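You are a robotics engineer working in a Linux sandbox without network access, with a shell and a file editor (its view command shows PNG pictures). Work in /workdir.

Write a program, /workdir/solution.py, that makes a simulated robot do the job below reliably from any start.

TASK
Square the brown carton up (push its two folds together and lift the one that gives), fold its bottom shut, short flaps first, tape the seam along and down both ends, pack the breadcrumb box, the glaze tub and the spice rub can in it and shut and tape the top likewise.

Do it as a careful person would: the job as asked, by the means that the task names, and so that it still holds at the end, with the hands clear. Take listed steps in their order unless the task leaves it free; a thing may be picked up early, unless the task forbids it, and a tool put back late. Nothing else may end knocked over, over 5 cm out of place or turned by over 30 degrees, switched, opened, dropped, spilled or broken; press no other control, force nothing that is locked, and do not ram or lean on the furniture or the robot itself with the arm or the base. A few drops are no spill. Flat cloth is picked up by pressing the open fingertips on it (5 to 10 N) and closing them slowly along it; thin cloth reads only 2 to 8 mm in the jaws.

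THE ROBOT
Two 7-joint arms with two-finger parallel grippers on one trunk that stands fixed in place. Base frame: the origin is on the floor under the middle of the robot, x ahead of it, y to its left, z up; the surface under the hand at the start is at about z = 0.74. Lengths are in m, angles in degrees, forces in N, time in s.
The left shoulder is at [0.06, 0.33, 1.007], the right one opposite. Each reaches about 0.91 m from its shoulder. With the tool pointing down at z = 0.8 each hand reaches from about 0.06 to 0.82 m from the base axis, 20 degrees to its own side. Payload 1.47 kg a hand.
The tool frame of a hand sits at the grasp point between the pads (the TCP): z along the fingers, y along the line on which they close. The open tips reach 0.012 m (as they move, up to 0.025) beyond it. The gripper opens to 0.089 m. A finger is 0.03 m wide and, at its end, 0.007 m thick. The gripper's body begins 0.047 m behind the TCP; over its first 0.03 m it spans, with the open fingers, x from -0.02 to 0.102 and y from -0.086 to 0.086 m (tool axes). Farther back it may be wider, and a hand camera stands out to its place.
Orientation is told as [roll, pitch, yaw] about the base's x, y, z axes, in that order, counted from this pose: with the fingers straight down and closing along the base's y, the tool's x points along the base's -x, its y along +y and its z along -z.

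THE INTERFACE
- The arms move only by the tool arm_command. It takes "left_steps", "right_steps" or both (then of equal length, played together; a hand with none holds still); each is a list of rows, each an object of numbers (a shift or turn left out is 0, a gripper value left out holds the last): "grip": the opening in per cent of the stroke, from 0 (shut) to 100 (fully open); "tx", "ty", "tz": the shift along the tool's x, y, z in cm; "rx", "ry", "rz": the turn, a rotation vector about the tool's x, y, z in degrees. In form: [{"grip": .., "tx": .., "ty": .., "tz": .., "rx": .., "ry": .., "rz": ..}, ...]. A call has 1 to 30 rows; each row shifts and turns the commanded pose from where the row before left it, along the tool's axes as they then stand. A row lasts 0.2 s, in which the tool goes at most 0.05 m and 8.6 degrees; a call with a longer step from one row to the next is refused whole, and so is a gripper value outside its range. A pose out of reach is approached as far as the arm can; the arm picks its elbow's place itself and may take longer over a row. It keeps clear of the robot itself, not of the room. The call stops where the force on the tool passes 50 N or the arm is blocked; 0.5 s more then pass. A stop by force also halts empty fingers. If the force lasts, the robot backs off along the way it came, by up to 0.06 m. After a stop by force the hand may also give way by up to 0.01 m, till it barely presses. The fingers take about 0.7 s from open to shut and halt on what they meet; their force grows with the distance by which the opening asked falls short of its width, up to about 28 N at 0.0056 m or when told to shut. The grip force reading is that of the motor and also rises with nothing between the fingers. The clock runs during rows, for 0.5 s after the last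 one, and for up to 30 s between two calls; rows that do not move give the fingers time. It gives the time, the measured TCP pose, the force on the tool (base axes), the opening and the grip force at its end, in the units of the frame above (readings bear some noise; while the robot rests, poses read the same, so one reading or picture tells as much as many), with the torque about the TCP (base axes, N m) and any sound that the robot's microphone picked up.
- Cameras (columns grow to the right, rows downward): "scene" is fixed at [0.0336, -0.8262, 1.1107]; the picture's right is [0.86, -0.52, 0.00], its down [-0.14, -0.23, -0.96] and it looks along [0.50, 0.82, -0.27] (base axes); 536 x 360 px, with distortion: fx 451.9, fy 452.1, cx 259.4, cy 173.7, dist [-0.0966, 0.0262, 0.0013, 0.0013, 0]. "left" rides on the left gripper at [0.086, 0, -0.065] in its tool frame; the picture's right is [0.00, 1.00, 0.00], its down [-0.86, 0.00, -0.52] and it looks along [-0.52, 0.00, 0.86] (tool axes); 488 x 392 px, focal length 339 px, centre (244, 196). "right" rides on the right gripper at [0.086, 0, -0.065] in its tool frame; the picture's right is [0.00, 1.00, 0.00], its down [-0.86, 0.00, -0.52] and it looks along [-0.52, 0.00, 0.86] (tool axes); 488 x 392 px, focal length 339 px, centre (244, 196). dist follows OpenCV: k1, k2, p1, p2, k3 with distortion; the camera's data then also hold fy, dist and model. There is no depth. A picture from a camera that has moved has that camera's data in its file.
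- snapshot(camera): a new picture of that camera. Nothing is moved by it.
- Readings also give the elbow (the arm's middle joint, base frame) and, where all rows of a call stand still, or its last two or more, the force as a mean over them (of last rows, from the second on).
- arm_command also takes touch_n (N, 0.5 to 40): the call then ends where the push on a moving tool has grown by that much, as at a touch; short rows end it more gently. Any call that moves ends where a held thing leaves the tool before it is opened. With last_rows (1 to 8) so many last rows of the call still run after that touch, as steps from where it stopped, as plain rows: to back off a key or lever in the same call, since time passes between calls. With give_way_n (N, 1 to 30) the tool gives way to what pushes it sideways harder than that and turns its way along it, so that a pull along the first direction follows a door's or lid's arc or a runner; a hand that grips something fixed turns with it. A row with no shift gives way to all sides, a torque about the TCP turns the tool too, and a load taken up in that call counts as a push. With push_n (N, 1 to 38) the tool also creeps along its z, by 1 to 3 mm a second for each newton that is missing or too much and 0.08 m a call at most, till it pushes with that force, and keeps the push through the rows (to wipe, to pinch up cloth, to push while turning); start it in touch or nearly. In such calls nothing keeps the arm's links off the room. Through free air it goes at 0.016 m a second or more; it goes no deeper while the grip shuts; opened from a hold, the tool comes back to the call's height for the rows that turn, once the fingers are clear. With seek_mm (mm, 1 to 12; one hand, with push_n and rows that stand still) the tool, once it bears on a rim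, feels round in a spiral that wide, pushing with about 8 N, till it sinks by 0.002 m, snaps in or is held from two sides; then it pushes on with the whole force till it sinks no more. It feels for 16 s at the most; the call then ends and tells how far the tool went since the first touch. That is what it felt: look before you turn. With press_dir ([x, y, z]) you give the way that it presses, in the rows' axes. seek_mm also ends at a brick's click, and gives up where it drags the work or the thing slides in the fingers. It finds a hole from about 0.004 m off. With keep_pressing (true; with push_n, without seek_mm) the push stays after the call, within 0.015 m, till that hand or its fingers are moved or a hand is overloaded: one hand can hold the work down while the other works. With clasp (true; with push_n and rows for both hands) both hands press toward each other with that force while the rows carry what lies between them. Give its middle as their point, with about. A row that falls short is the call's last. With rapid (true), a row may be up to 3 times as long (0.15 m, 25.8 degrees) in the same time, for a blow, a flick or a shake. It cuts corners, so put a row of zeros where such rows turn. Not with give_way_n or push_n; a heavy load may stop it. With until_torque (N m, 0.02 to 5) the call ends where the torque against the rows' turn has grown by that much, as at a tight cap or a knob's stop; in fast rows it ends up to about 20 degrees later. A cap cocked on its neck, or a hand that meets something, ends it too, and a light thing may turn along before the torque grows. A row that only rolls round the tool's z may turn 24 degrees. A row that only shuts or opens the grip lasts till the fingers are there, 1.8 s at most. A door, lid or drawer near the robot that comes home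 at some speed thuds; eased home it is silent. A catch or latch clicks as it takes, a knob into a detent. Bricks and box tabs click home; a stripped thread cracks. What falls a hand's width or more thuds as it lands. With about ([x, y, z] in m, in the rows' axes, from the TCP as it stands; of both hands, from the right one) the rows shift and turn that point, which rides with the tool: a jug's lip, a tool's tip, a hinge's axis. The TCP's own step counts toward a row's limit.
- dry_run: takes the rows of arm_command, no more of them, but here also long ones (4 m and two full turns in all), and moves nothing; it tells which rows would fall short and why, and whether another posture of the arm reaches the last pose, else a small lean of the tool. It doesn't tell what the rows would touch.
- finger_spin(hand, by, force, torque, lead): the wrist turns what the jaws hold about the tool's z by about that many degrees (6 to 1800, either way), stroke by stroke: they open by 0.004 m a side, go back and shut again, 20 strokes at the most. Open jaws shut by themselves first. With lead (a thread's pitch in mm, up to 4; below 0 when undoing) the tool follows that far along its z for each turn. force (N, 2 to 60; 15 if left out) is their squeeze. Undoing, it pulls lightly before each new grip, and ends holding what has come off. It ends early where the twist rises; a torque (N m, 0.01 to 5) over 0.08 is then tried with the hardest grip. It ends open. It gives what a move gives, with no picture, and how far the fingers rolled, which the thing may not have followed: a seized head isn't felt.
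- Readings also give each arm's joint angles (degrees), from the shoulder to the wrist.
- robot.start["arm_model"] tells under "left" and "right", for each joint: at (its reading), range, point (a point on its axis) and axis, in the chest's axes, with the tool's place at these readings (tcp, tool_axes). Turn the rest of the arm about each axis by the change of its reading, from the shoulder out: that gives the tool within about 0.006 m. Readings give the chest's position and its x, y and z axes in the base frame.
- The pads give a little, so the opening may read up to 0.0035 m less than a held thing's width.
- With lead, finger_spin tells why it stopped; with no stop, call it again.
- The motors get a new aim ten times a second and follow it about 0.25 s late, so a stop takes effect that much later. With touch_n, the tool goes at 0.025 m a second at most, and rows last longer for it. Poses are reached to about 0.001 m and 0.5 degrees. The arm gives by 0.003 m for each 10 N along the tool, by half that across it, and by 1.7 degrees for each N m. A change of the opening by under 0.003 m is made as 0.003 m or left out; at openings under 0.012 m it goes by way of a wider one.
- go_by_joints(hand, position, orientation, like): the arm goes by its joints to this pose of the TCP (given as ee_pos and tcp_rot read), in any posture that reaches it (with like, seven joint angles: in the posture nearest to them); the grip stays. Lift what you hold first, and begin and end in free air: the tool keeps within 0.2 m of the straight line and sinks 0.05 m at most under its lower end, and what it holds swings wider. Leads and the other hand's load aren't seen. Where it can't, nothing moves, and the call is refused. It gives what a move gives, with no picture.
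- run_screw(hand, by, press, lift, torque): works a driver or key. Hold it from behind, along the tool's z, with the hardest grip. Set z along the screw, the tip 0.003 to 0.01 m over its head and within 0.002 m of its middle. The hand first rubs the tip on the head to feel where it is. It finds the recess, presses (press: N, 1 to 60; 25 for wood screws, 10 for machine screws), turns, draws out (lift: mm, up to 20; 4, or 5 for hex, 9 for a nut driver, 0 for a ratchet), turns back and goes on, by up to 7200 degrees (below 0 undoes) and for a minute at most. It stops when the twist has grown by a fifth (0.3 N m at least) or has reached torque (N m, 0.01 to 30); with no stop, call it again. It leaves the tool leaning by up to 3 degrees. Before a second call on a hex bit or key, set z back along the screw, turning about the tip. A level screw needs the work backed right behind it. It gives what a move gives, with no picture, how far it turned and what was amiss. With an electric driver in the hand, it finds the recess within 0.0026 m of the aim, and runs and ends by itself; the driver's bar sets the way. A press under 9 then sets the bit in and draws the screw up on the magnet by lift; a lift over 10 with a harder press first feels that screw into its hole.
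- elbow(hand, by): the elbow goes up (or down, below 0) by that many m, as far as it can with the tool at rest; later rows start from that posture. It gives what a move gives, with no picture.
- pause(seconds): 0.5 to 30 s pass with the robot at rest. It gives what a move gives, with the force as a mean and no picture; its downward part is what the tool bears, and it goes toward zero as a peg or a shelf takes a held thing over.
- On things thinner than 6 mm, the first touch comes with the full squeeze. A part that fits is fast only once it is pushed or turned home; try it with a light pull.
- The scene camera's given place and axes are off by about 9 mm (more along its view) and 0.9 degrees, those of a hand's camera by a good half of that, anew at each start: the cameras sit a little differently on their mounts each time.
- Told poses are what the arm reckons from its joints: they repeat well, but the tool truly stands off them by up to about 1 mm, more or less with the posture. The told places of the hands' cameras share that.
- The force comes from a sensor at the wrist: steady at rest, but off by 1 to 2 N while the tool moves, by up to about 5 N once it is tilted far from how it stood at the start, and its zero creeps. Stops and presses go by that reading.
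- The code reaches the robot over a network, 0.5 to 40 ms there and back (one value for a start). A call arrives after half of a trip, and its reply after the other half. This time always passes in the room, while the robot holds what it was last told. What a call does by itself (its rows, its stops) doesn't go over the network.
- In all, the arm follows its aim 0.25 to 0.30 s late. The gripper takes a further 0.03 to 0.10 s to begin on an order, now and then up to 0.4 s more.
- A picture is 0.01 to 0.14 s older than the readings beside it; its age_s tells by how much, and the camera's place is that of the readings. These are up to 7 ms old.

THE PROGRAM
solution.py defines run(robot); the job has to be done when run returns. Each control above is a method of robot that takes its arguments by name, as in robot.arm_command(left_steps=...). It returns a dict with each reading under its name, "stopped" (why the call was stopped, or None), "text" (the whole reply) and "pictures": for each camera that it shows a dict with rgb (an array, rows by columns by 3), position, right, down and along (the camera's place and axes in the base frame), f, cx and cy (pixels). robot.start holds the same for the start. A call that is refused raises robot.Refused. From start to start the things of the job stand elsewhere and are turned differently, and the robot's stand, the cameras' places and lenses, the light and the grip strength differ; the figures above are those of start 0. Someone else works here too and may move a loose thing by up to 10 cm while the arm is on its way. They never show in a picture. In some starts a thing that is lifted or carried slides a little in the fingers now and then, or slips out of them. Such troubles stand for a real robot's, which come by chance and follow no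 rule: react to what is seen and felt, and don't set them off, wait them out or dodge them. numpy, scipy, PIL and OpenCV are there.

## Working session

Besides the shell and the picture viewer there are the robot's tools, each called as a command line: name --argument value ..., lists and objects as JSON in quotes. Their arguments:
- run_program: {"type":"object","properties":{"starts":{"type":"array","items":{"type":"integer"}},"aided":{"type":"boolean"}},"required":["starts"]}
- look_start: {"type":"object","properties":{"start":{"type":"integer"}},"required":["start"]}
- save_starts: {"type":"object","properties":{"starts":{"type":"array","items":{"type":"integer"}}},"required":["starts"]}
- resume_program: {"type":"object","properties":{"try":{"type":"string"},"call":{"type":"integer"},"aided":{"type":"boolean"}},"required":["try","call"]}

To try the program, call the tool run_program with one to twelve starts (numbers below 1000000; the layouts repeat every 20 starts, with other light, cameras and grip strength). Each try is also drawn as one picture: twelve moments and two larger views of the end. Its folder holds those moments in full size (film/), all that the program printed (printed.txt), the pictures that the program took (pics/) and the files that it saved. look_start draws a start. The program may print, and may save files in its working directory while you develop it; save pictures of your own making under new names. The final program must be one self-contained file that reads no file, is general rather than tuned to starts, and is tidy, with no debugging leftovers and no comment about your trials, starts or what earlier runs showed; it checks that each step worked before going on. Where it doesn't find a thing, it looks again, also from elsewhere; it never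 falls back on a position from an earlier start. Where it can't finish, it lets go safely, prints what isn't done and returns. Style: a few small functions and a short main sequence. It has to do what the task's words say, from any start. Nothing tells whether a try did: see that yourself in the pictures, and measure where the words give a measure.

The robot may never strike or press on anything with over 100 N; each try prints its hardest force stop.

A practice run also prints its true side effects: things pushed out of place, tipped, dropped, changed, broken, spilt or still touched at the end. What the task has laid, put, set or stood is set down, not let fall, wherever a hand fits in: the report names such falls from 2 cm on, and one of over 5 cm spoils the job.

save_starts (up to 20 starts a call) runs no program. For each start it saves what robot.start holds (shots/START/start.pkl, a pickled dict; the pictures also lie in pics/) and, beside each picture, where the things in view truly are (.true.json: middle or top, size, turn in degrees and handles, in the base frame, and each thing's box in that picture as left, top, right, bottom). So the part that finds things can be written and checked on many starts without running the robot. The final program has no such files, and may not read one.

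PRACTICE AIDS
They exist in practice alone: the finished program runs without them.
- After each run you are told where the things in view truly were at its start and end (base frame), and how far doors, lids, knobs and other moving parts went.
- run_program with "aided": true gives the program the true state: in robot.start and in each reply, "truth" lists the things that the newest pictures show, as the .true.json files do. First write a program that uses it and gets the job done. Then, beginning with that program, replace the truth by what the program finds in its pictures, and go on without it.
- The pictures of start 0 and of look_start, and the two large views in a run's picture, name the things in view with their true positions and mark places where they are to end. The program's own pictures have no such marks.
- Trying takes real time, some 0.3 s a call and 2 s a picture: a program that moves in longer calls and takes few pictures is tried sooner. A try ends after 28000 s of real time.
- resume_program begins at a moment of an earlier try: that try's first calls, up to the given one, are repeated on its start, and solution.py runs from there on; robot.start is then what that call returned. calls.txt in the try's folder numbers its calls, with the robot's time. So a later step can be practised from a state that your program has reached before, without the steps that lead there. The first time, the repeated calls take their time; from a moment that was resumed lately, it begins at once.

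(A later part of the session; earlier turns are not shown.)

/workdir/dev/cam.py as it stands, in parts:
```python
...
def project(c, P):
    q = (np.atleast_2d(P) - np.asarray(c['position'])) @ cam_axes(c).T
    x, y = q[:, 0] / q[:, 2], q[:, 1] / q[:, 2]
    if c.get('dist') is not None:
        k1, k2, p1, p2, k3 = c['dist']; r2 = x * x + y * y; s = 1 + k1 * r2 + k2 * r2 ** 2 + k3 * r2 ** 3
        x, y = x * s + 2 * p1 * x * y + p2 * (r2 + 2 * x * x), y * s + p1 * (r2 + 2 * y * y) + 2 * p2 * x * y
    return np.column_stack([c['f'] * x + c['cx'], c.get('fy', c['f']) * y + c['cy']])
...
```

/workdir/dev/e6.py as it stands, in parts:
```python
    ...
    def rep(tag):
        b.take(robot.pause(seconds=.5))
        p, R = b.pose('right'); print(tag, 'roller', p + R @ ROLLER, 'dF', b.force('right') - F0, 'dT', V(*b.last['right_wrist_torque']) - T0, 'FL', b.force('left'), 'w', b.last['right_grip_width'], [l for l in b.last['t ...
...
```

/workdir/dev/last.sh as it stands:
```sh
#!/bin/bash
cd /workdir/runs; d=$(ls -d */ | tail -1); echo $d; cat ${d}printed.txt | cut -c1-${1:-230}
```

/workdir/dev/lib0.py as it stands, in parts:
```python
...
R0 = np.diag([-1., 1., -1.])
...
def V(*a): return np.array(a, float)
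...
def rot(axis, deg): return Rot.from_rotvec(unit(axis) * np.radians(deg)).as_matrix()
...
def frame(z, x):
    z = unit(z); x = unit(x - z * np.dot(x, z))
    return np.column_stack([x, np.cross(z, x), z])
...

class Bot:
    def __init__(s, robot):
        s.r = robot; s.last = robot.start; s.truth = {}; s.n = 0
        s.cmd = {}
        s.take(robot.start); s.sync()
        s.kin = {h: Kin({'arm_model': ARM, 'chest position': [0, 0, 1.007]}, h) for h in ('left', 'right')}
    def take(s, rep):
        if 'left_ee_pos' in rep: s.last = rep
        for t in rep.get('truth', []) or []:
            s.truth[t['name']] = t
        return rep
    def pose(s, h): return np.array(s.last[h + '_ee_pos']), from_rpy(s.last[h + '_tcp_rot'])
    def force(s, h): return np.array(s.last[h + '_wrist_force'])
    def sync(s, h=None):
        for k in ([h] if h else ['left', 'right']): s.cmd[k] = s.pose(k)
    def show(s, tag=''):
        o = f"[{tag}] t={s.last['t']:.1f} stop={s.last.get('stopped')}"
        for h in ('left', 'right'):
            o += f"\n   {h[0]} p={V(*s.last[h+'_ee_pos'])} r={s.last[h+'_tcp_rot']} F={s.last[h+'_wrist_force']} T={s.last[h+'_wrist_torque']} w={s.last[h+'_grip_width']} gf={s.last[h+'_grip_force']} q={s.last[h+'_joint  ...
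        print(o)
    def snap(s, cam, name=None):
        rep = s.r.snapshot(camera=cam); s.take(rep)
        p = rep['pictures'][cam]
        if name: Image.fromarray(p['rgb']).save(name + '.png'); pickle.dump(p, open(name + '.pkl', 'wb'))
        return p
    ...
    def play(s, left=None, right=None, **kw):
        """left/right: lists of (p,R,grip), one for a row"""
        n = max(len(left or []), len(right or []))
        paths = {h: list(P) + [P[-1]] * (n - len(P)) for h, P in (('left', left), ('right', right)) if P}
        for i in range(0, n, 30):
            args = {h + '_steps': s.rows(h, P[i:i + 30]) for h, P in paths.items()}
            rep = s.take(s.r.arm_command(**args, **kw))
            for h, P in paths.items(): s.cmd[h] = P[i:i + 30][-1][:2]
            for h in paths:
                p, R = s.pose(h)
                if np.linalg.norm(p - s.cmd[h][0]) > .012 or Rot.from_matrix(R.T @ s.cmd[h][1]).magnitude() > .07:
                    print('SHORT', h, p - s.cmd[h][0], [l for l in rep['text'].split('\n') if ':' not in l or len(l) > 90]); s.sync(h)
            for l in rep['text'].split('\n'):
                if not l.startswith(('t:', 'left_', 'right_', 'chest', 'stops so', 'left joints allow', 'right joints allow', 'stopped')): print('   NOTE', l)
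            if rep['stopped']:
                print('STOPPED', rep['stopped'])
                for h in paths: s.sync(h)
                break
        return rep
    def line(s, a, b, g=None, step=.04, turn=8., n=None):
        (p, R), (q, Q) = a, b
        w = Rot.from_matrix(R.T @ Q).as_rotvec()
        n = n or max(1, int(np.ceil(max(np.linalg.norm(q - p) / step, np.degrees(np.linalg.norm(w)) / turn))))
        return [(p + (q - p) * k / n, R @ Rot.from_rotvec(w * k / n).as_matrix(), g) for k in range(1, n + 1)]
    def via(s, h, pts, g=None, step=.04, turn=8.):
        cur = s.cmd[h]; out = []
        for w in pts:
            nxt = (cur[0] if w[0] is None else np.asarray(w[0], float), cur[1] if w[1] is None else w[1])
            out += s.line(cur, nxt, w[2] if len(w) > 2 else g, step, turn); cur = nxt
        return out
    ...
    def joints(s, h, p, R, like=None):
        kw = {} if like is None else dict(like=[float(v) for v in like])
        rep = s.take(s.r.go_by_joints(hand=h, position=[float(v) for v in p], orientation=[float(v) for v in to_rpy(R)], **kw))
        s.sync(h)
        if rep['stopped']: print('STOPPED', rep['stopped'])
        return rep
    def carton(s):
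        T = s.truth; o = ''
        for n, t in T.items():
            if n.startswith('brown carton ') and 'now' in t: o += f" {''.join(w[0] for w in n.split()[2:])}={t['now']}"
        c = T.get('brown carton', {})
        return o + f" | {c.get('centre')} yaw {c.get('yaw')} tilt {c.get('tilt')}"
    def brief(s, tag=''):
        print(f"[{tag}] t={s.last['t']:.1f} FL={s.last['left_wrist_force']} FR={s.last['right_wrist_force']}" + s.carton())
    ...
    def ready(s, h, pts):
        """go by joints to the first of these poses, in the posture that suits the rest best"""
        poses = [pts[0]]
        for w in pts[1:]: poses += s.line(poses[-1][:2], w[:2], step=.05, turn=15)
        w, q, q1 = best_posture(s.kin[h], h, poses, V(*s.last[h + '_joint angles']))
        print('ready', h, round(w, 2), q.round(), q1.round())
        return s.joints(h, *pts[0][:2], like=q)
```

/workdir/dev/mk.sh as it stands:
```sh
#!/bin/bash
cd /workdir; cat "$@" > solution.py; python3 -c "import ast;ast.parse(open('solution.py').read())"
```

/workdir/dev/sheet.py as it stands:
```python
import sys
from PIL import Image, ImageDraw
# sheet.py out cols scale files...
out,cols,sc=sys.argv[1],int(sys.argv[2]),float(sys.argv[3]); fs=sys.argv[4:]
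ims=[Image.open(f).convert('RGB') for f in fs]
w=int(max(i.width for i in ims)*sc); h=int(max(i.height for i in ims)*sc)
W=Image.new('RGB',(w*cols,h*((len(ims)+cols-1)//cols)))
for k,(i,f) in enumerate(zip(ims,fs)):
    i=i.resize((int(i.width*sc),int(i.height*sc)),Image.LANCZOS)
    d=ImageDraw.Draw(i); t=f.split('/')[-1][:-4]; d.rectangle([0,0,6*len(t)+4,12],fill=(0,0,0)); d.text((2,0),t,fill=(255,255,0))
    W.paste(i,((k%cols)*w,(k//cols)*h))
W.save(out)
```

```bash
cd /workdir; dev/last.sh | head -12;  cd runs/007*; python3 ../../dev/sheet.py /workdir/tmp/b.png 3 1.1 l?.png s3.png
```

```text
007_start5/
ready left 0.57 [ 56.  11. -27. 127.  63.  41.  72.] [ 53.  25. -23. 125.  81.  40.  54.]
SHORT left [ 0.001  -0.0005  0.0267] ["stopped in row 3 (left hand): the force on the tool changed by as much as was asked; the commanded pose now lies on the row's line, as far along as the tool got"]
STOPPED stopped in row 3 (left hand): the force on the tool changed by as much as was asked; the commanded pose now lies on the row's line, as far along as the tool got
[hold] t=27.1 stop=stopped in row 3 (left hand): the force on the tool changed by as much as was asked; the commanded pose now lies on the row's line, as far along as the tool got
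   l p=[ 0.471  -0.0005  0.7767] r=[0.0, -37.1, -90.0] F=[0.5, 0.6, 0.0] T=[-0.13, -0.02, 0.0] w=0.0 gf=22.1 q=[52.8, 26.0, -22.9, 124.4, 81.9, 40.3, 53.4]
   r p=[ 0.4297 -0.1002  1.0181] r=[-89.9, -45.1, 179.9] F=[1.5, 1.5, -2.6] T=[-0.23, 0.24, 0.21] w=0.022 gf=28.3 q=[-5.6, -0.3, 2.6, 142.3, 87.6, 91.8, -6.9]
SHORT right [0.0003 0.     0.0145] ["stopped in row 8 (right hand): the force on the tool changed by as much as was asked; the commanded pose now lies on the row's line, as far along as the tool got"]
STOPPED stopped in row 8 (right hand): the force on the tool changed by as much as was asked; the commanded pose now lies on the row's line, as far along as the tool got
touch roller [ 0.5207 -0.1295  0.7646] dF [0.  0.  0.2] dT [ 0.02 -0.02  0.  ] FL [ 0.2  0.6 -0.5] w 0.022 []
press roller [ 0.5214 -0.1293  0.7643] dF [-0.5 -0.4  6.6] dT [-0.04 -0.11 -0.01] FL [ 0.1  0.6 -0.6] w 0.022 []
drag roller [ 0.5037 -0.1297  0.7648] dF [ 0.8 -0.1  7. ] dT [-0.01 -0.35  0.03] FL [ 0.3  0.5 -0.6] w 0.022 []
```

View /workdir/tmp/b.png

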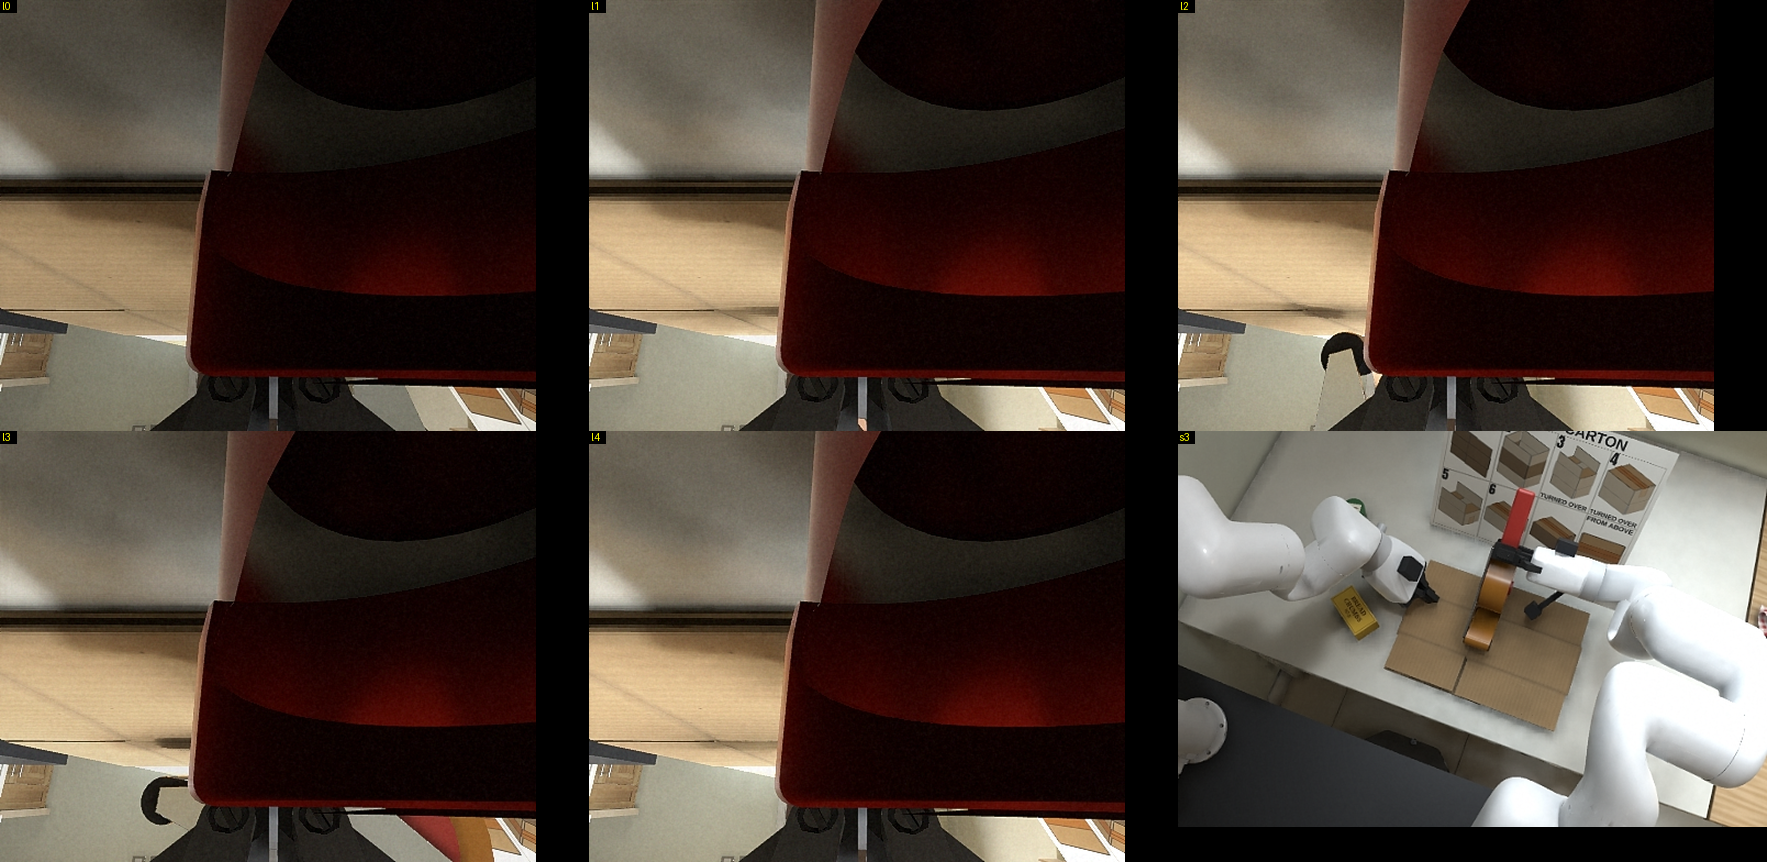

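```bash
cd /workdir
cat > dev/e7.py <<'EOF'
def run(robot):
    b = Bot(robot)
    C = b.truth['brown carton']; c = V(*C['centre']); c[2] = .74
    u = rot(Z, C['yaw']) @ X; a = np.cross(Z, u)   # u toward the right fold, a toward the top flaps
    R = frame(-Z, -a)
    PL, PR = V(0, -.007, .017), V(0, .007, .017)
    def hands(lf, th, roll, tilt):
        Q = rot(a, -roll); t = np.radians(th)
        rf = lf + Q @ (u * (.21 + .15 * np.cos(t)) + Z * .15 * np.sin(t))
        RL = rot(a, -tilt) @ R if (rot(a, -tilt) @ -Z) @ u > 0 else rot(a, tilt) @ R
        return (lf - RL @ PL, RL, None), (rf - R @ PR, R, None)
    lf = c - u * .106 + Z * .009
    L, Rr = hands(lf, 0, 0, 0)
    b.ready('left', [(L[0] - u * .015 + Z * .12, R), (L[0], R), hands(lf + u * .1 + Z * .03, 90, 0, 50)[0]])
    b.ready('right', [(Rr[0] + u * .02 + Z * .12, R), (Rr[0], R), hands(lf + u * .1, 120, 0, 50)[1]])
    b.play(left=b.via('left', [(L[0] - u * .01 + Z * .05, R), (L[0] - u * .01, R)], 0, step=.015), right=b.via('right', [(Rr[0] + u * .015 + Z * .05, R), (Rr[0] + u * .015, R)], 0, step=.015))
    b.play(left=b.via('left', [L[:2]], step=.004), right=b.via('right', [Rr[:2]], step=.004))
    b.take(robot.pause(seconds=.5)); b.snap('scene'); b.brief('pinch')
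    def state(th):
        k = np.clip((th - 25) / 50, 0, 1)
        return hands(lf + u * .10 * np.clip((th - 15) / 60, 0, 1) + Z * .02 * k, th, 0, 50 * k)
    def sweep(t0, t1):
        S = [state(t) for t in np.linspace(t0, t1, int(abs(t1 - t0) / 3) + 2)[1:]]
        b.play(left=[s[0] for s in S] + [S[-1][0]] * 3, right=[s[1] for s in S] + [S[-1][1]] * 3)
        b.snap('scene', f's{t1}'); b.brief(t1)
    ts = [0, 10, 20, 30, 45, 60, 75, 90, 80, 70, 60, 50, 90, 105, 90, 80, 70, 60, 50]
    for t0, t1 in zip(ts, ts[1:]): sweep(t0, t1)
EOF
dev/mk.sh dev/lib0.py dev/kin.py dev/e7.py
```

```text
(no output)
```

run_program --starts '[5]' --aided true

```text
start 5: the program crashed; ended at 33 s after 31 calls; force stops 0; side effects: kit carton left is still touched; picture: runs/008_start5/film.png
truly, at the start (base frame, m): brown carton middle [0.43, -0.073, 0.742], turned -90.0 degrees; breadcrumb box middle [0.388, 0.125, 0.76], turned -124.0 degrees; brown carton inside top [0.385, -0.073, 0.818], turned -90.0 degrees; glaze tub middle [0.491, 0.086, 0.761], turned 125.0 degrees; spice rub can middle [0.599, 0.223, 0.758], turned -80.0 degrees; carton leaflet middle [0.734, -0.148, 0.873], turned -90.0 degrees; brown carton back top flap middle [0.519, -0.223, 0.751], turned to 0.0 degrees (shut 90.0, open 0.0); brown carton back wall middle [0.43, -0.223, 0.751], turned to 178.0 degrees (shut 90.0, open 0.0); brown carton front top flap middle [0.519, -0.073, 0.742], turned to 0.0 degrees (shut 90.0, open 0.0); brown carton left top flap middle [0.515, -0.043, 0.748], turned to 0.0 degrees (shut 90.0, open 0.0); red tape gun middle [0.459, -0.484, 0.769], turned 10.0 degrees; brown carton back bottom flap middle [0.341, -0.223, 0.751], turned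 to 0.0 degrees (shut 90.0, open 0.0); brown carton left wall middle [0.43, -0.043, 0.748], turned to 2.0 degrees (shut 90.0, open 0.0); brown carton front bottom flap middle [0.341, -0.073, 0.742], turned to 0.0 degrees (shut 90.0, open 0.0); brown carton left bottom flap middle [0.345, -0.043, 0.748], turned to 0.0 degrees (shut 90.0, open 0.0)
truly, at the end (base frame, m): brown carton middle [0.43, -0.156, 0.742], turned -90.0 degrees; breadcrumb box middle [0.388, 0.125, 0.76], turned -124.0 degrees; brown carton inside top [0.385, -0.157, 0.818], turned -90.0 degrees; glaze tub middle [0.491, 0.086, 0.761], turned 125.0 degrees; spice rub can middle [0.599, 0.223, 0.758], turned -80.0 degrees; brown carton left wall middle [0.429, -0.118, 0.779], turned to 26.5 degrees (shut 90.0, open 0.0); brown carton left bottom flap middle [0.344, -0.118, 0.779], turned to 0.0 degrees (shut 90.0, open 0.0); brown carton left top flap middle [0.514, -0.117, 0.779], turned to 0.0 degrees (shut 90.0, open 0.0); brown carton back wall middle [0.431, -0.291, 0.813], turned to 153.5 degrees (shut 90.0, open 0.0); brown carton front bottom flap middle [0.341, -0.157, 0.742], turned to 0.0 degrees (shut 90.0, open 0.0); brown carton front top flap middle [0.519, -0.156, 0.742], turned to 0.0 degrees (shut 90.0, open 0.0); brown carton back bottom flap middle [0.342, -0.291, 0.813], turned to 0.0 degrees (shut 90.0, open 0.0); brown carton back top flap middle [0.52, -0.29, 0.813], turned to 0.0 degrees (shut 90.0, open 0.0); brown carton right bottom flap middle [0.346, -0.33, 0.775], turned to -0.0 degrees (shut 90.0, open 0.0); red tape gun middle [0.459, -0.484, 0.769], turned 10.0 degrees; carton leaflet middle [0.734, -0.148, 0.873], turned -90.0 degrees
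truly, parts that move: brown carton back top flap turns from 90 (shut) to 0 (open) degrees: 0 at the start, 0 to 0 on the way, 0 at the end; brown carton back wall turns from 90 (shut) to 0 (open) degrees: 178 at the start, 94.9 to 178 on the way, 153.5 at the end; brown carton front top flap turns from 90 (shut) to 0 (open) degrees: 0 at the start, 0 to 0 on the way, 0 at the end; brown carton left top flap turns from 90 (shut) to 0 (open) degrees: 0 at the start, 0 to 0 on the way, 0 at the end; brown carton back bottom flap turns from 90 (shut) to 0 (open) degrees: 0 at the start, 0 to 0 on the way, 0 at the end; brown carton left wall turns from 90 (shut) to 0 (open) degrees: 2 at the start, 2 to 85.1 on the way, 26.5 at the end; brown carton front bottom flap turns from 90 (shut) to 0 (open) degrees: 0 at the start, 0 to 0 on the way, 0 at the end; brown carton left bottom flap turns from 90 (shut) to 0 (open) degrees: 0 at the start, 0 to 0 on the way, 0 at the end
ocked (forearm on something outside); the commanded pose is now the measured one
[70] t=25.5 FL=[0.2, 2.3, -1.0] FR=[-0.2, -1.4, 0.5] btf=0.0 bw=94.9 ftf=-0.0 ltf=0.0 bbf=0.0 lw=85.1 fbf=-0.0 lbf=0.0 rbf=-0.0 rtf=-0.0 | [0.427, -0.201, 0.752] yaw -89.0 tilt 6
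   NOTE hardest press of base, trunk or arm so far: 63 N
[60] t=27.5 FL=[0.3, 0.5, -0.6] FR=[-0.5, -0.1, 0.2] btf=0.0 bw=148.5 ftf=-0.0 ltf=0.0 bbf=0.0 lw=31.5 fbf=-0.0 lbf=0.0 rbf=-0.0 rtf=-0.0 | [0.43, -0.146, 0.742] yaw -90.0 tilt 0
   NOTE hardest press of base, trunk or arm so far: 63 N
[50] t=29.6 FL=[0.1, 0.3, -0.5] FR=[-0.1, 0.2, 0.2] btf=0.0 bw=148.5 ftf=-0.0 ltf=0.0 bbf=0.0 lw=31.5 fbf=-0.0 lbf=0.0 rbf=-0.0 rtf=-0.0 | [0.43, -0.146, 0.742] yaw -90.0 tilt 0
SHORT left [-0.0018 -0.0036  0.0014] ['the left forearm leant on something, up to 39 N', 'stopped in row 8 (left hand): the arm was blocked; the commanded pose is now the measured one']
SHORT right [ 0.0002 -0.0435 -0.015 ] ['the left forearm leant on something, up to 39 N', 'stopped in row 8 (left hand): the arm was blocked; the commanded pose is now the measured one']
   NOTE the left forearm leant on something, up to 39 N
   NOTE hardest press of base, trunk or arm so far: 63 N
STOPPED stopped in row 8 (left hand): the arm was blocked; the commanded pose is now the measured one
[90] t=32.5 FL=[0.1, 0.7, -0.7] FR=[-0.3, 0.6, -0.4] btf=0.0 bw=153.5 ftf=0.0 ltf=0.0 bbf=0.0 lw=26.5 fbf=0.0 lbf=0.0 rbf=-0.0 rtf=-0.0 | [0.43, -0.156, 0.742] yaw -90.0 tilt 0
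Traceback (most recent call last):
  File "solution.py", line 197, in run
    for t0, t1 in zip(ts, ts[1:]): sweep(t0, t1)
                                   ~~~~~^^^^^^^^
  File "solution.py", line 194, in sweep
    b.play(left=[s[0] for s in S] + [S[-1][0]] * 3, right=[s[1] for s in S] + [S[-1][1]] * 3)
    ~~~~~~^^^^^^^^^^^^^^^^^^^^^^^^^^^^^^^^^^^^^^^^^^^^^^^^^^^^^^^^^^^^^^^^^^^^^^^^^^^^^^^^^^^
  File "solution.py", line 62, in play
    rep = s.take(s.r.arm_command(**args, **kw))
                 ~~~~~~~~~~~~~~~^^^^^^^^^^^^^^
Refused: row 1 steps farther than a row can; nothing moved
```

```bash
cd /workdir; dev/last.sh | sed -E 's/ (btf|ftf|ltf|bbf|fbf|lbf|rbf|bw|rw)=-?[0-9.]+//g';  cd runs/008*; python3 ../../dev/sheet.py /workdir/tmp/b.png 3 1 s45.png s75.png s105.png
```

```text
008_start5/
ready left 43.6 [  26.    4.   11.  126.   -1.   50. -143.] [ -31.   56.   65.  137.    8.   -4. -175.]
ready right 0.13 [-105.   46.  108.  141.  -48.   66. -146.] [ -83.   37.  107.  137.  -41.   62. -130.]
[pinch] t=8.1 FL=[0.2, 4.0, -0.1] FR=[-0.1, -4.0, 0.0] lw=2.0 | [0.43, -0.068, 0.742] yaw -90.0 tilt 0
[10] t=10.1 FL=[-0.1, 4.8, 0.2] FR=[-0.5, -4.6, -0.3] lw=2.0 | [0.43, -0.068, 0.749] yaw -90.0 tilt 4
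[20] t=12.2 FL=[0.3, 8.3, 0.6] FR=[-0.2, -7.3, 0.4] lw=2.1 | [0.43, -0.073, 0.757] yaw -90.0 tilt 8
[30] t=14.3 FL=[0.2, 11.9, -1.4] FR=[0.0, -10.9, 1.6] lw=12.6 | [0.43, -0.087, 0.757] yaw -90.0 tilt 8
[45] t=16.7 FL=[0.2, 3.7, -2.1] FR=[-0.1, -3.1, 0.7] lw=46.4 | [0.43, -0.122, 0.749] yaw -90.0 tilt 1
[60] t=19.2 FL=[0.3, 2.6, -2.2] FR=[-0.3, -1.9, 0.1] lw=64.1 rtf=-0.0 | [0.43, -0.151, 0.756] yaw -90.0 tilt 0
SHORT left [-0.0006  0.0068  0.0005] ['the left forearm leant on something, up to 16 N', 'stopped in row 6 (left hand): the arm was blocked (forearm on something outside); the commanded pose is now the measured one']
   NOTE the left forearm leant on something, up to 16 N
STOPPED stopped in row 6 (left hand): the arm was blocked (forearm on something outside); the commanded pose is now the measured one
[75] t=20.9 FL=[0.4, 2.7, -2.4] FR=[-0.2, -2.0, 0.4] lw=74.1 rtf=-0.0 | [0.428, -0.17, 0.762] yaw -90.0 tilt 1
SHORT left [-0.0015  0.0028  0.0015] ['the left forearm leant on something, up to 49 N', 'stopped in row 2 (left hand): the arm was blocked (hand on something outside); the commanded pose is now the measured one']
SHORT right [-0.     -0.0418 -0.009 ] ['the left forearm leant on something, up to 49 N', 'stopped in row 2 (left hand): the arm was blocked (hand on something outside); the commanded pose is now the measured one']
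   NOTE the left forearm leant on something, up to 49 N
   NOTE hardest press of base, trunk or arm so far: 47 N
STOPPED stopped in row 2 (left hand): the arm was blocked (hand on something outside); the commanded pose is now the measured one
[90] t=21.9 FL=[0.4, 2.3, -2.4] FR=[-0.5, -1.8, 0.4] lw=77.0 rtf=-0.0 | [0.429, -0.174, 0.762] yaw -89.0 tilt 0
SHORT left [-0.005  -0.0149  0.0042] ['the left forearm leant on something, up to 64 N', 'stopped in row 2 (left hand): the arm was blocked (forearm on something outside); the commanded pose is now the measured one']
   NOTE the left forearm leant on something, up to 64 N
   NOTE hardest press of base, trunk or arm so far: 63 N
STOPPED stopped in row 2 (left hand): the arm was blocked (forearm on something outside); the commanded pose is now the measured one
[80] t=23.6 FL=[-0.1, 2.5, -0.8] FR=[-0.4, -1.7, 0.5] lw=83.3 rtf=-0.0 | [0.428, -0.193, 0.751] yaw -89.0 tilt 5
SHORT left [-0.0048 -0.0295  0.0035] ['the left forearm leant on something, up to 32 N', 'stopped in row 3 (left hand): the arm was blocked (forearm on something outside); the commanded pose is now the measured one']
SHORT right [-0.001   0.0108  0.0064] ['the left forearm leant on something, up to 32 N', 'stopped in row 3 (left hand): the arm was blocked (forearm on something outside); the commanded pose is now the measured one']
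   NOTE the left forearm leant on something, up to 32 N
   NOTE hardest press of base, trunk or arm so far: 63 N
STOPPED stopped in row 3 (left hand): the arm was blocked (forearm on something outside); the commanded pose is now the measured one
[70] t=25.5 FL=[0.2, 2.3, -1.0] FR=[-0.2, -1.4, 0.5] lw=85.1 rtf=-0.0 | [0.427, -0.201, 0.752] yaw -89.0 tilt 6
   NOTE hardest press of base, trunk or arm so far: 63 N
[60] t=27.5 FL=[0.3, 0.5, -0.6] FR=[-0.5, -0.1, 0.2] lw=31.5 rtf=-0.0 | [0.43, -0.146, 0.742] yaw -90.0 tilt 0
   NOTE hardest press of base, trunk or arm so far: 63 N
[50] t=29.6 FL=[0.1, 0.3, -0.5] FR=[-0.1, 0.2, 0.2] lw=31.5 rtf=-0.0 | [0.43, -0.146, 0.742] yaw -90.0 tilt 0
SHORT left [-0.0018 -0.0036  0.0014] ['the left forearm leant on something, up to 39 N', 'stopped in row 8 (left hand): the arm was blocked; the commanded pose is now the measured one']
SHORT right [ 0.0002 -0.0435 -0.015 ] ['the left forearm leant on something, up to 39 N', 'stopped in row 8 (left hand): the arm was blocked; the commanded pose is now the measured one']
   NOTE the left forearm leant on something, up to 39 N
   NOTE hardest press of base, trunk or arm so far: 63 N
STOPPED stopped in row 8 (left hand): the arm was blocked; the commanded pose is now the measured one
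[90] t=32.5 FL=[0.1, 0.7, -0.7] FR=[-0.3, 0.6, -0.4] lw=26.5 rtf=-0.0 | [0.43, -0.156, 0.742] yaw -90.0 tilt 0
Traceback (most recent call last):
  File "solution.py", line 197, in run
    for t0, t1 in zip(ts, ts[1:]): sweep(t0, t1)
                                   ~~~~~^^^^^^^^
  File "solution.py", line 194, in sweep
    b.play(left=[s[0] for s in S] + [S[-1][0]] * 3, right=[s[1] for s in S] + [S[-1][1]] * 3)
    ~~~~~~^^^^^^^^^^^^^^^^^^^^^^^^^^^^^^^^^^^^^^^^^^^^^^^^^^^^^^^^^^^^^^^^^^^^^^^^^^^^^^^^^^^
  File "solution.py", line 62, in play
    rep = s.take(s.r.arm_command(**args, **kw))
                 ~~~~~~~~~~~~~~~^^^^^^^^^^^^^^
Refused: row 1 steps farther than a row can; nothing movedTraceback (most recent call last):
  File "/workdir/runs/008_start5/../../dev/sheet.py", line 5, in <module>
    ims=[Image.open(f).convert('RGB') for f in fs]
         ~~~~~~~~~~^^^
    fp = builtins.open(filename, "rb")
FileNotFoundError: [Errno 2] No such file or directory: 's105.png'
```

View /workdir/tmp/b.png

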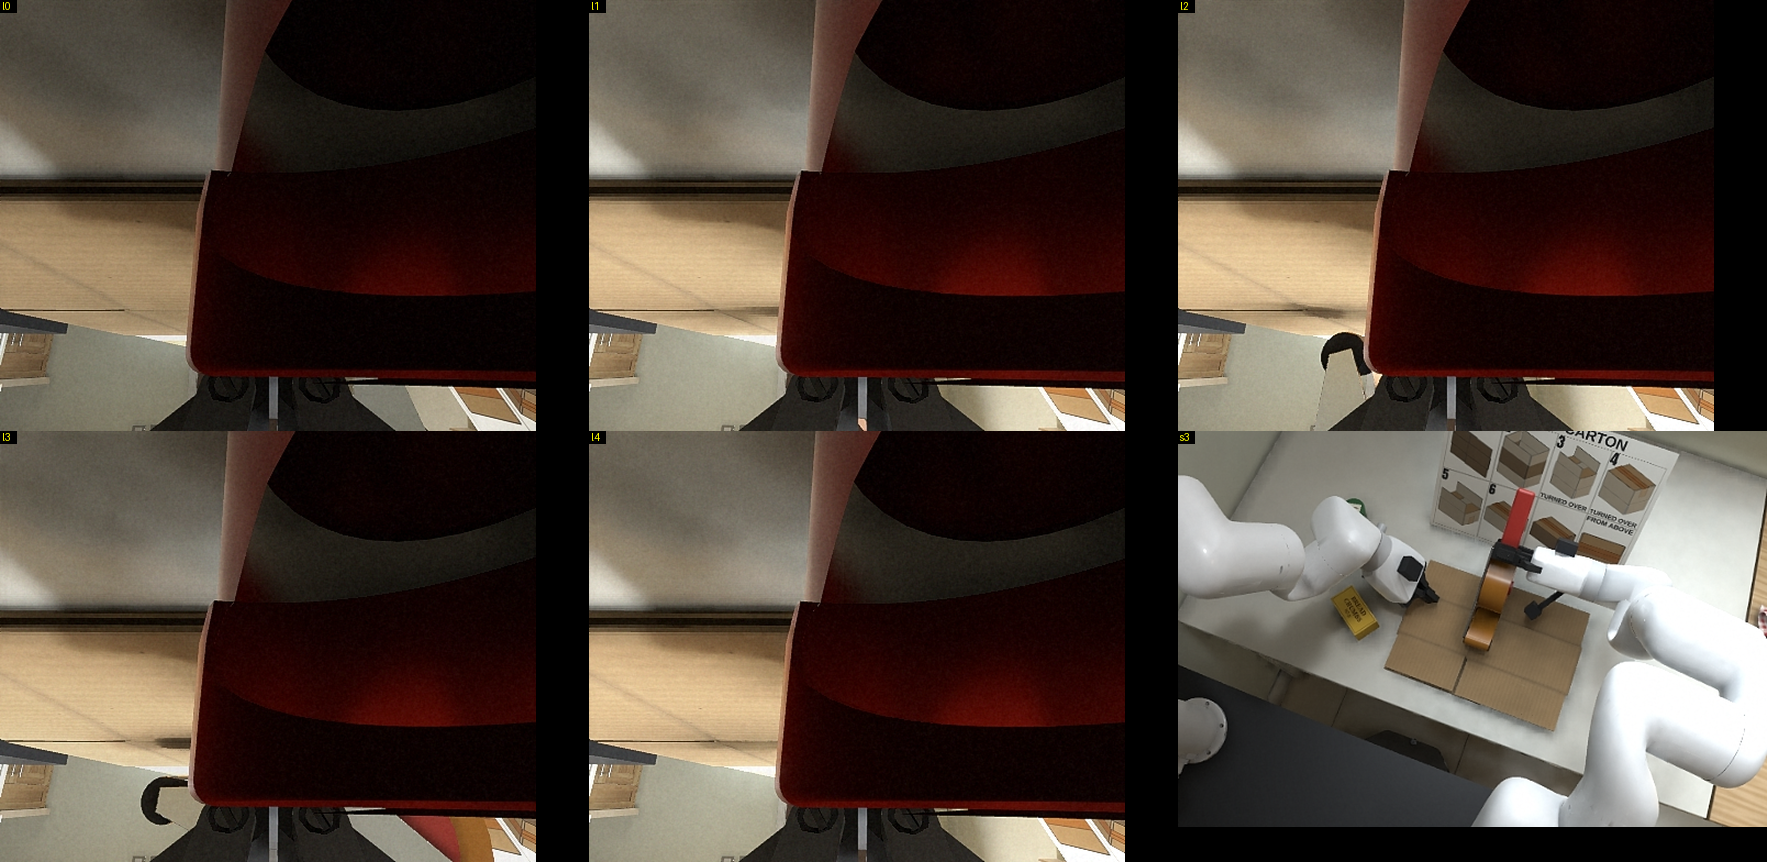

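```bash
cd /workdir; python3 - <<'EOF'
s=open('/workdir/dev/lib0.py').read()
a=s.index("            for h in paths:\n                p, R = s.pose(h)"); z=s.index("        return rep\n    def line")
s=s[:a]+'''            notes = [l for l in rep['text'].split('\\n') if not l.startswith(('t:', 'left_', 'right_', 'chest', 'stops so', 'left joints allow', 'right joints allow', 'stopped'))]
            if notes: print('   NOTE', notes)
            if rep['stopped']:
                for h in paths: s.sync(h)
                if 'as much as was asked' not in rep['stopped']:
                    s.show('STOP'); s.snap('scene', 'stop'); raise Abort(rep['stopped'])
                break
            for h in paths:
                p, R = s.pose(h)
                if np.linalg.norm(p - s.cmd[h][0]) > .012 or Rot.from_matrix(R.T @ s.cmd[h][1]).magnitude() > .1:
                    print('SHORT', h, p - s.cmd[h][0]); s.sync(h)
'''+s[z:]
s=s.replace("class Bot:","class Abort(Exception): pass\ndef run(robot):\n    try: main(Bot(robot))\n    except Abort as e: print('ABORT', e)\nclass Bot:")
s=s.replace("""if n.startswith('brown carton ') and 'now' in t: o += f" {''.join(w[0] for w in n.split()[2:])}={t['now']}\"""","""if n.startswith('brown carton ') and 'now' in t and (abs(t['now']) > 1.5): o += f" {''.join(w[0] for w in n.split()[2:])}={t['now']}\"""")
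s=s.replace("""        for t in rep.get('truth', []) or []:
            s.truth[t['name']] = t""","""        for t in rep.get('truth', []) or []:
            s.truth[t['name']] = t
        if rep.get('truth'): s.fresh = {t['name']: t for t in rep['truth']}""")
s=s.replace("T = s.truth; o = ''","T = dict(sorted(s.fresh.items())); o = ''")
s=s.replace("        return s.joints(h, *pts[0][:2], like=q)","        if w > 8: raise Abort('bad posture')\n        return s.joints(h, *pts[0][:2], like=q)")
open('/workdir/dev/lib0.py','w').write(s)
s=open('/workdir/dev/e7.py').read()
s=s.replace("def run(robot):\n    b = Bot(robot)\n","def main(b):\n")
s=s.replace("PL, PR = V(0, -.007, .017)","R2 = frame(-Z, a)\n    PL, PR = V(0, .007, .017)")
s=s.replace("RL = rot(a, -tilt) @ R if (rot(a, -tilt) @ -Z) @ u > 0 else rot(a, tilt) @ R","RL = rot(a, -tilt) @ R2")
s=s.replace("b.ready('left', [(L[0] - u * .015 + Z * .12, R), (L[0], R), hands(lf + u * .1 + Z * .03, 90, 0, 50)[0]])","b.ready('left', [(L[0] - u * .015 + Z * .12, R2), (L[0], R2), hands(lf + u * .1 + Z * .03, 90, 0, 55)[0]])")
s=s.replace("[(L[0] - u * .01 + Z * .05, R), (L[0] - u * .01, R)]","[(L[0] - u * .01 + Z * .05, R2), (L[0] - u * .01, R2)]")
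s=s.replace("return hands(lf + u * .10 * np.clip((th - 15) / 60, 0, 1) + Z * .02 * k, th, 0, 50 * k)","roll = np.clip((th - 90) * .7, 0, 40)\n        return hands(lf + u * .10 * np.clip((th - 15) / 60, 0, 1) + Z * (.02 * k + .21 * np.sin(np.radians(roll))), th, -roll, 55 * k)")
s=s.replace("ts = [0, 10, 20, 30, 45, 60, 75, 90, 80, 70, 60, 50, 90, 105, 90, 80, 70, 60, 50]","ts = [0, 45, 90, 105, 120, 135, 120, 105, 90, 80, 70, 60]")
s=s.replace("    for t0, t1 in zip(ts, ts[1:]): sweep(t0, t1)","""    for t0, t1 in zip(ts, ts[1:]):
        sweep(t0, t1)
        if t1 == 135:
            for i in range(2): b.take(b.r.pause(seconds=8)); b.brief('wait')""").replace("robot.pause","b.r.pause")
open('/workdir/dev/e7.py','w').write(s)
exec(open('dev/lib0.py').read())
print(rot(X,-50)@-Z, rot(X,30)@-Y)
EOF
dev/mk.sh dev/lib0.py dev/kin.py dev/e7.py
```

```text
[ 0.     -0.766  -0.6428] [ 0.    -0.866 -0.5  ]
```

run_program --starts '[5]' --aided true

```text
start 5: the program ran to its end; ended at 58 s after 30 calls; force stops 0; side effects: none; picture: runs/009_start5/film.png
truly, at the start (base frame, m): brown carton middle [0.43, -0.073, 0.742], turned -90.0 degrees; breadcrumb box middle [0.388, 0.125, 0.76], turned -124.0 degrees; brown carton inside top [0.385, -0.073, 0.818], turned -90.0 degrees; glaze tub middle [0.491, 0.086, 0.761], turned 125.0 degrees; spice rub can middle [0.599, 0.223, 0.758], turned -80.0 degrees; carton leaflet middle [0.734, -0.148, 0.873], turned -90.0 degrees; brown carton back top flap middle [0.519, -0.223, 0.751], turned to 0.0 degrees (shut 90.0, open 0.0); brown carton back wall middle [0.43, -0.223, 0.751], turned to 178.0 degrees (shut 90.0, open 0.0); brown carton front top flap middle [0.519, -0.073, 0.742],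 turned to 0.0 degrees (shut 90.0, open 0.0); brown carton left top flap middle [0.515, -0.043, 0.748], turned to 0.0 degrees (shut 90.0, open 0.0); red tape gun middle [0.459, -0.484, 0.769], turned 10.0 degrees; brown carton back bottom flap middle [0.341, -0.223, 0.751], turned to 0.0 degrees (shut 90.0, open 0.0); brown carton left wall middle [0.43, -0.043, 0.748], turned to 2.0 degrees (shut 90.0, open 0.0); brown carton front bottom flap middle [0.341, -0.073, 0.742], turned to 0.0 degrees (shut 90.0, open 0.0); brown carton left bottom flap middle [0.345, -0.043, 0.748], turned to 0.0 degrees (shut 90.0, open 0.0)
truly, at the end (base frame, m): brown carton middle [0.43, -0.199, 0.742], turned -90.0 degrees; breadcrumb box middle [0.388, 0.125, 0.76], turned -124.0 degrees; glaze tub middle [0.491, 0.086, 0.761], turned 125.0 degrees; spice rub can middle [0.599, 0.223, 0.758], turned -80.0 degrees; brown carton left wall middle [0.43, -0.089, 0.819], turned to 92.6 degrees (shut 90.0, open 0.0); brown carton right wall middle [0.43, -0.303, 0.819], turned to 92.6 degrees (shut 90.0, open 0.0); brown carton left top flap middle [0.515, -0.089, 0.819], turned to -0.0 degrees (shut 90.0, open 0.0); brown carton left bottom flap middle [0.345, -0.089, 0.819], turned to -0.0 degrees (shut 90.0, open 0.0); brown carton right top flap middle [0.515, -0.303, 0.819], turned to -0.0 degrees (shut 90.0, open 0.0); brown carton right bottom flap middle [0.345, -0.303, 0.818], turned to -0.0 degrees (shut 90.0, open 0.0); brown carton back wall middle [0.43, -0.192, 0.895], turned to 87.4 degrees (shut 90.0, open 0.0); brown carton back top flap middle [0.519, -0.192, 0.895], turned to 0.1 degrees (shut 90.0, open 0.0); brown carton back bottom flap middle [0.341, -0.193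, 0.895], turned to 0.0 degrees (shut 90.0, open 0.0); brown carton front top flap middle [0.519, -0.199, 0.742], turned to 0.0 degrees (shut 90.0, open 0.0); brown carton front bottom flap middle [0.341, -0.199, 0.742], turned to 0.1 degrees (shut 90.0, open 0.0); red tape gun middle [0.459, -0.484, 0.769], turned 10.0 degrees
truly, parts that move: brown carton back top flap turns from 90 (shut) to 0 (open) degrees: 0 at the start, 0 to 0.1 on the way, 0.1 at the end; brown carton back wall turns from 90 (shut) to 0 (open) degrees: 178 at the start, 45 to 178 on the way, 87.4 at the end; brown carton front top flap turns from 90 (shut) to 0 (open) degrees: 0 at the start, 0 to 0 on the way, 0 at the end; brown carton left top flap turns from 90 (shut) to 0 (open) degrees: 0 at the start, 0 to 0 on the way, -0 at the end; brown carton back bottom flap turns from 90 (shut) to 0 (open) degrees: 0 at the start, 0 to 0 on the way, 0 at the end; brown carton left wall turns from 90 (shut) to 0 (open) degrees: 2 at the start, 2 to 135 on the way, 92.6 at the end; brown carton front bottom flap turns from 90 (shut) to 0 (open) degrees: 0 at the start, 0 to 0.1 on the way, 0.1 at the end; brown carton left bottom flap turns from 90 (shut) to 0 (open) degrees: 0 at the start, 0 to 0 on the way, -0 at the end
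ready left 0.47 [ 60.   5. -23. 126.   2.  50.  35.] [ 17.  26.  17. 128.  99.  38. -59.]
ready right 0.13 [-105.   46.  108.  141.  -48.   66. -146.] [ -83.   37.  107.  137.  -41.   62. -130.]
[pinch] t=11.2 FL=[0.0, 4.4, 1.0] FR=[-0.4, -4.9, 0.5] bw=178.0 lw=2.0 | [0.43, -0.069, 0.742] yaw -90.0 tilt 0
[45] t=15.6 FL=[0.0, 3.7, -2.1] FR=[-0.2, -3.5, 0.2] bw=132.8 lw=47.2 | [0.43, -0.123, 0.749] yaw -90.0 tilt 1
[90] t=20.1 FL=[0.4, 2.1, -2.3] FR=[-0.3, -1.5, 0.3] bw=86.6 lw=93.4 rw=93.4 | [0.43, -0.179, 0.765] yaw -90.0 tilt 1
[105] t=22.5 FL=[0.3, 2.9, -2.6] FR=[-0.1, -2.3, 0.8] bw=78.5 lw=101.5 rw=101.5 | [0.431, -0.194, 0.764] yaw -90.0 tilt 5
[120] t=25.0 FL=[0.2, 12.8, -1.7] FR=[0.0, -12.3, -0.6] bw=53.5 lw=126.5 rw=126.5 | [0.431, -0.21, 0.795] yaw -90.0 tilt 6
[135] t=27.5 FL=[-0.2, 19.3, 0.0] FR=[0.1, -18.8, -2.1] bw=45.0 lw=135.0 rw=135.0 | [0.43, -0.17, 0.811] yaw -91.0 tilt 24
[wait] t=36.1 FL=[-0.2, 19.5, 0.0] FR=[0.3, -18.6, -2.1] bw=45.0 lw=135.0 rw=135.0 | [0.43, -0.17, 0.811] yaw -91.0 tilt 24
[wait] t=44.6 FL=[0.1, 19.2, -0.1] FR=[0.1, -18.6, -2.3] bw=45.0 lw=135.0 rw=135.0 | [0.43, -0.17, 0.811] yaw -91.0 tilt 24
[120] t=47.0 FL=[0.6, 3.6, -1.4] FR=[-0.3, -3.0, -0.8] bw=53.4 lw=126.6 rw=126.6 | [0.43, -0.191, 0.799] yaw -89.0 tilt 13
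[105] t=49.4 FL=[0.4, 0.8, -1.0] FR=[-0.3, 0.0, -0.4] bw=87.4 lw=92.6 | [0.43, -0.199, 0.742] yaw -90.0 tilt 0
[90] t=51.9 FL=[0.5, 0.7, -0.9] FR=[-0.2, 0.1, -0.2] bw=87.4 lw=92.6 | [0.43, -0.199, 0.742] yaw -90.0 tilt 0
[80] t=54.0 FL=[0.7, 0.9, -0.9] FR=[-0.4, -0.1, -0.1] bw=87.4 lw=92.6 rw=92.6 | [0.43, -0.199, 0.742] yaw -90.0 tilt 0
[70] t=56.0 FL=[0.3, 0.7, -0.9] FR=[-0.1, 0.2, -0.4] bw=87.4 lw=92.6 rw=92.6 | [0.43, -0.199, 0.742] yaw -90.0 tilt 0
[60] t=58.1 FL=[0.4, 0.7, -0.8] FR=[-0.3, -0.2, -0.2] bw=87.4 lw=92.6 | [0.43, -0.199, 0.742] yaw -90.0 tilt 0
```

```bash
cd /workdir
cat > tmp/t.py <<'EOF'
exec(open('dev/lib0.py').read()); exec(open('dev/cam.py').read())
c=pickle.load(open('runs/003_start5/room0.pkl','rb'))
p=V(.423,.187,1.0757)
# orthographic side view in the tool x-z plane
xs=np.arange(-.12,.2,.0005); zs=np.arange(-.36,.05,.0005)
ZZ,XX=np.meshgrid(zs,xs,indexing='ij')
P=p+np.stack([XX,0*XX,ZZ],-1).reshape(-1,3)@R0.T
uv=project(c,P).reshape(*XX.shape,2).astype(np.float32)
o=cv2.remap(c['rgb'],uv[...,0],uv[...,1],cv2.INTER_CUBIC)
for x in np.arange(-.1,.2,.05): cv2.line(o,(int((x+.12)/.0005),0),(int((x+.12)/.0005),900),(255,0,0),1); cv2.putText(o,f'{x:.2f}',(int((x+.12)/.0005),12),0,.4,(255,255,0))
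for z in np.arange(-.35,.05,.05): cv2.line(o,(0,int((z+.36)/.0005)),(900,int((z+.36)/.0005)),(255,0,0),1); cv2.putText(o,f'{z:.2f}',(0,int((z+.36)/.0005)),0,.4,(255,255,0))
Image.fromarray(o).save('tmp/a.png')
EOF
python3 tmp/t.py; ls runs/009*; python3 dev/sheet.py tmp/b.png 2 1.5 runs/009*/s135.png runs/009*/s60.png
```

```text
calls.txt
film
film.png
pics
printed.txt
s105.pkl
s105.png
s120.pkl
s120.png
s135.pkl
s135.png
s45.pkl
s45.png
s60.pkl
s60.png
s70.pkl
s70.png
s80.pkl
s80.png
s90.pkl
s90.png
solution.py
```

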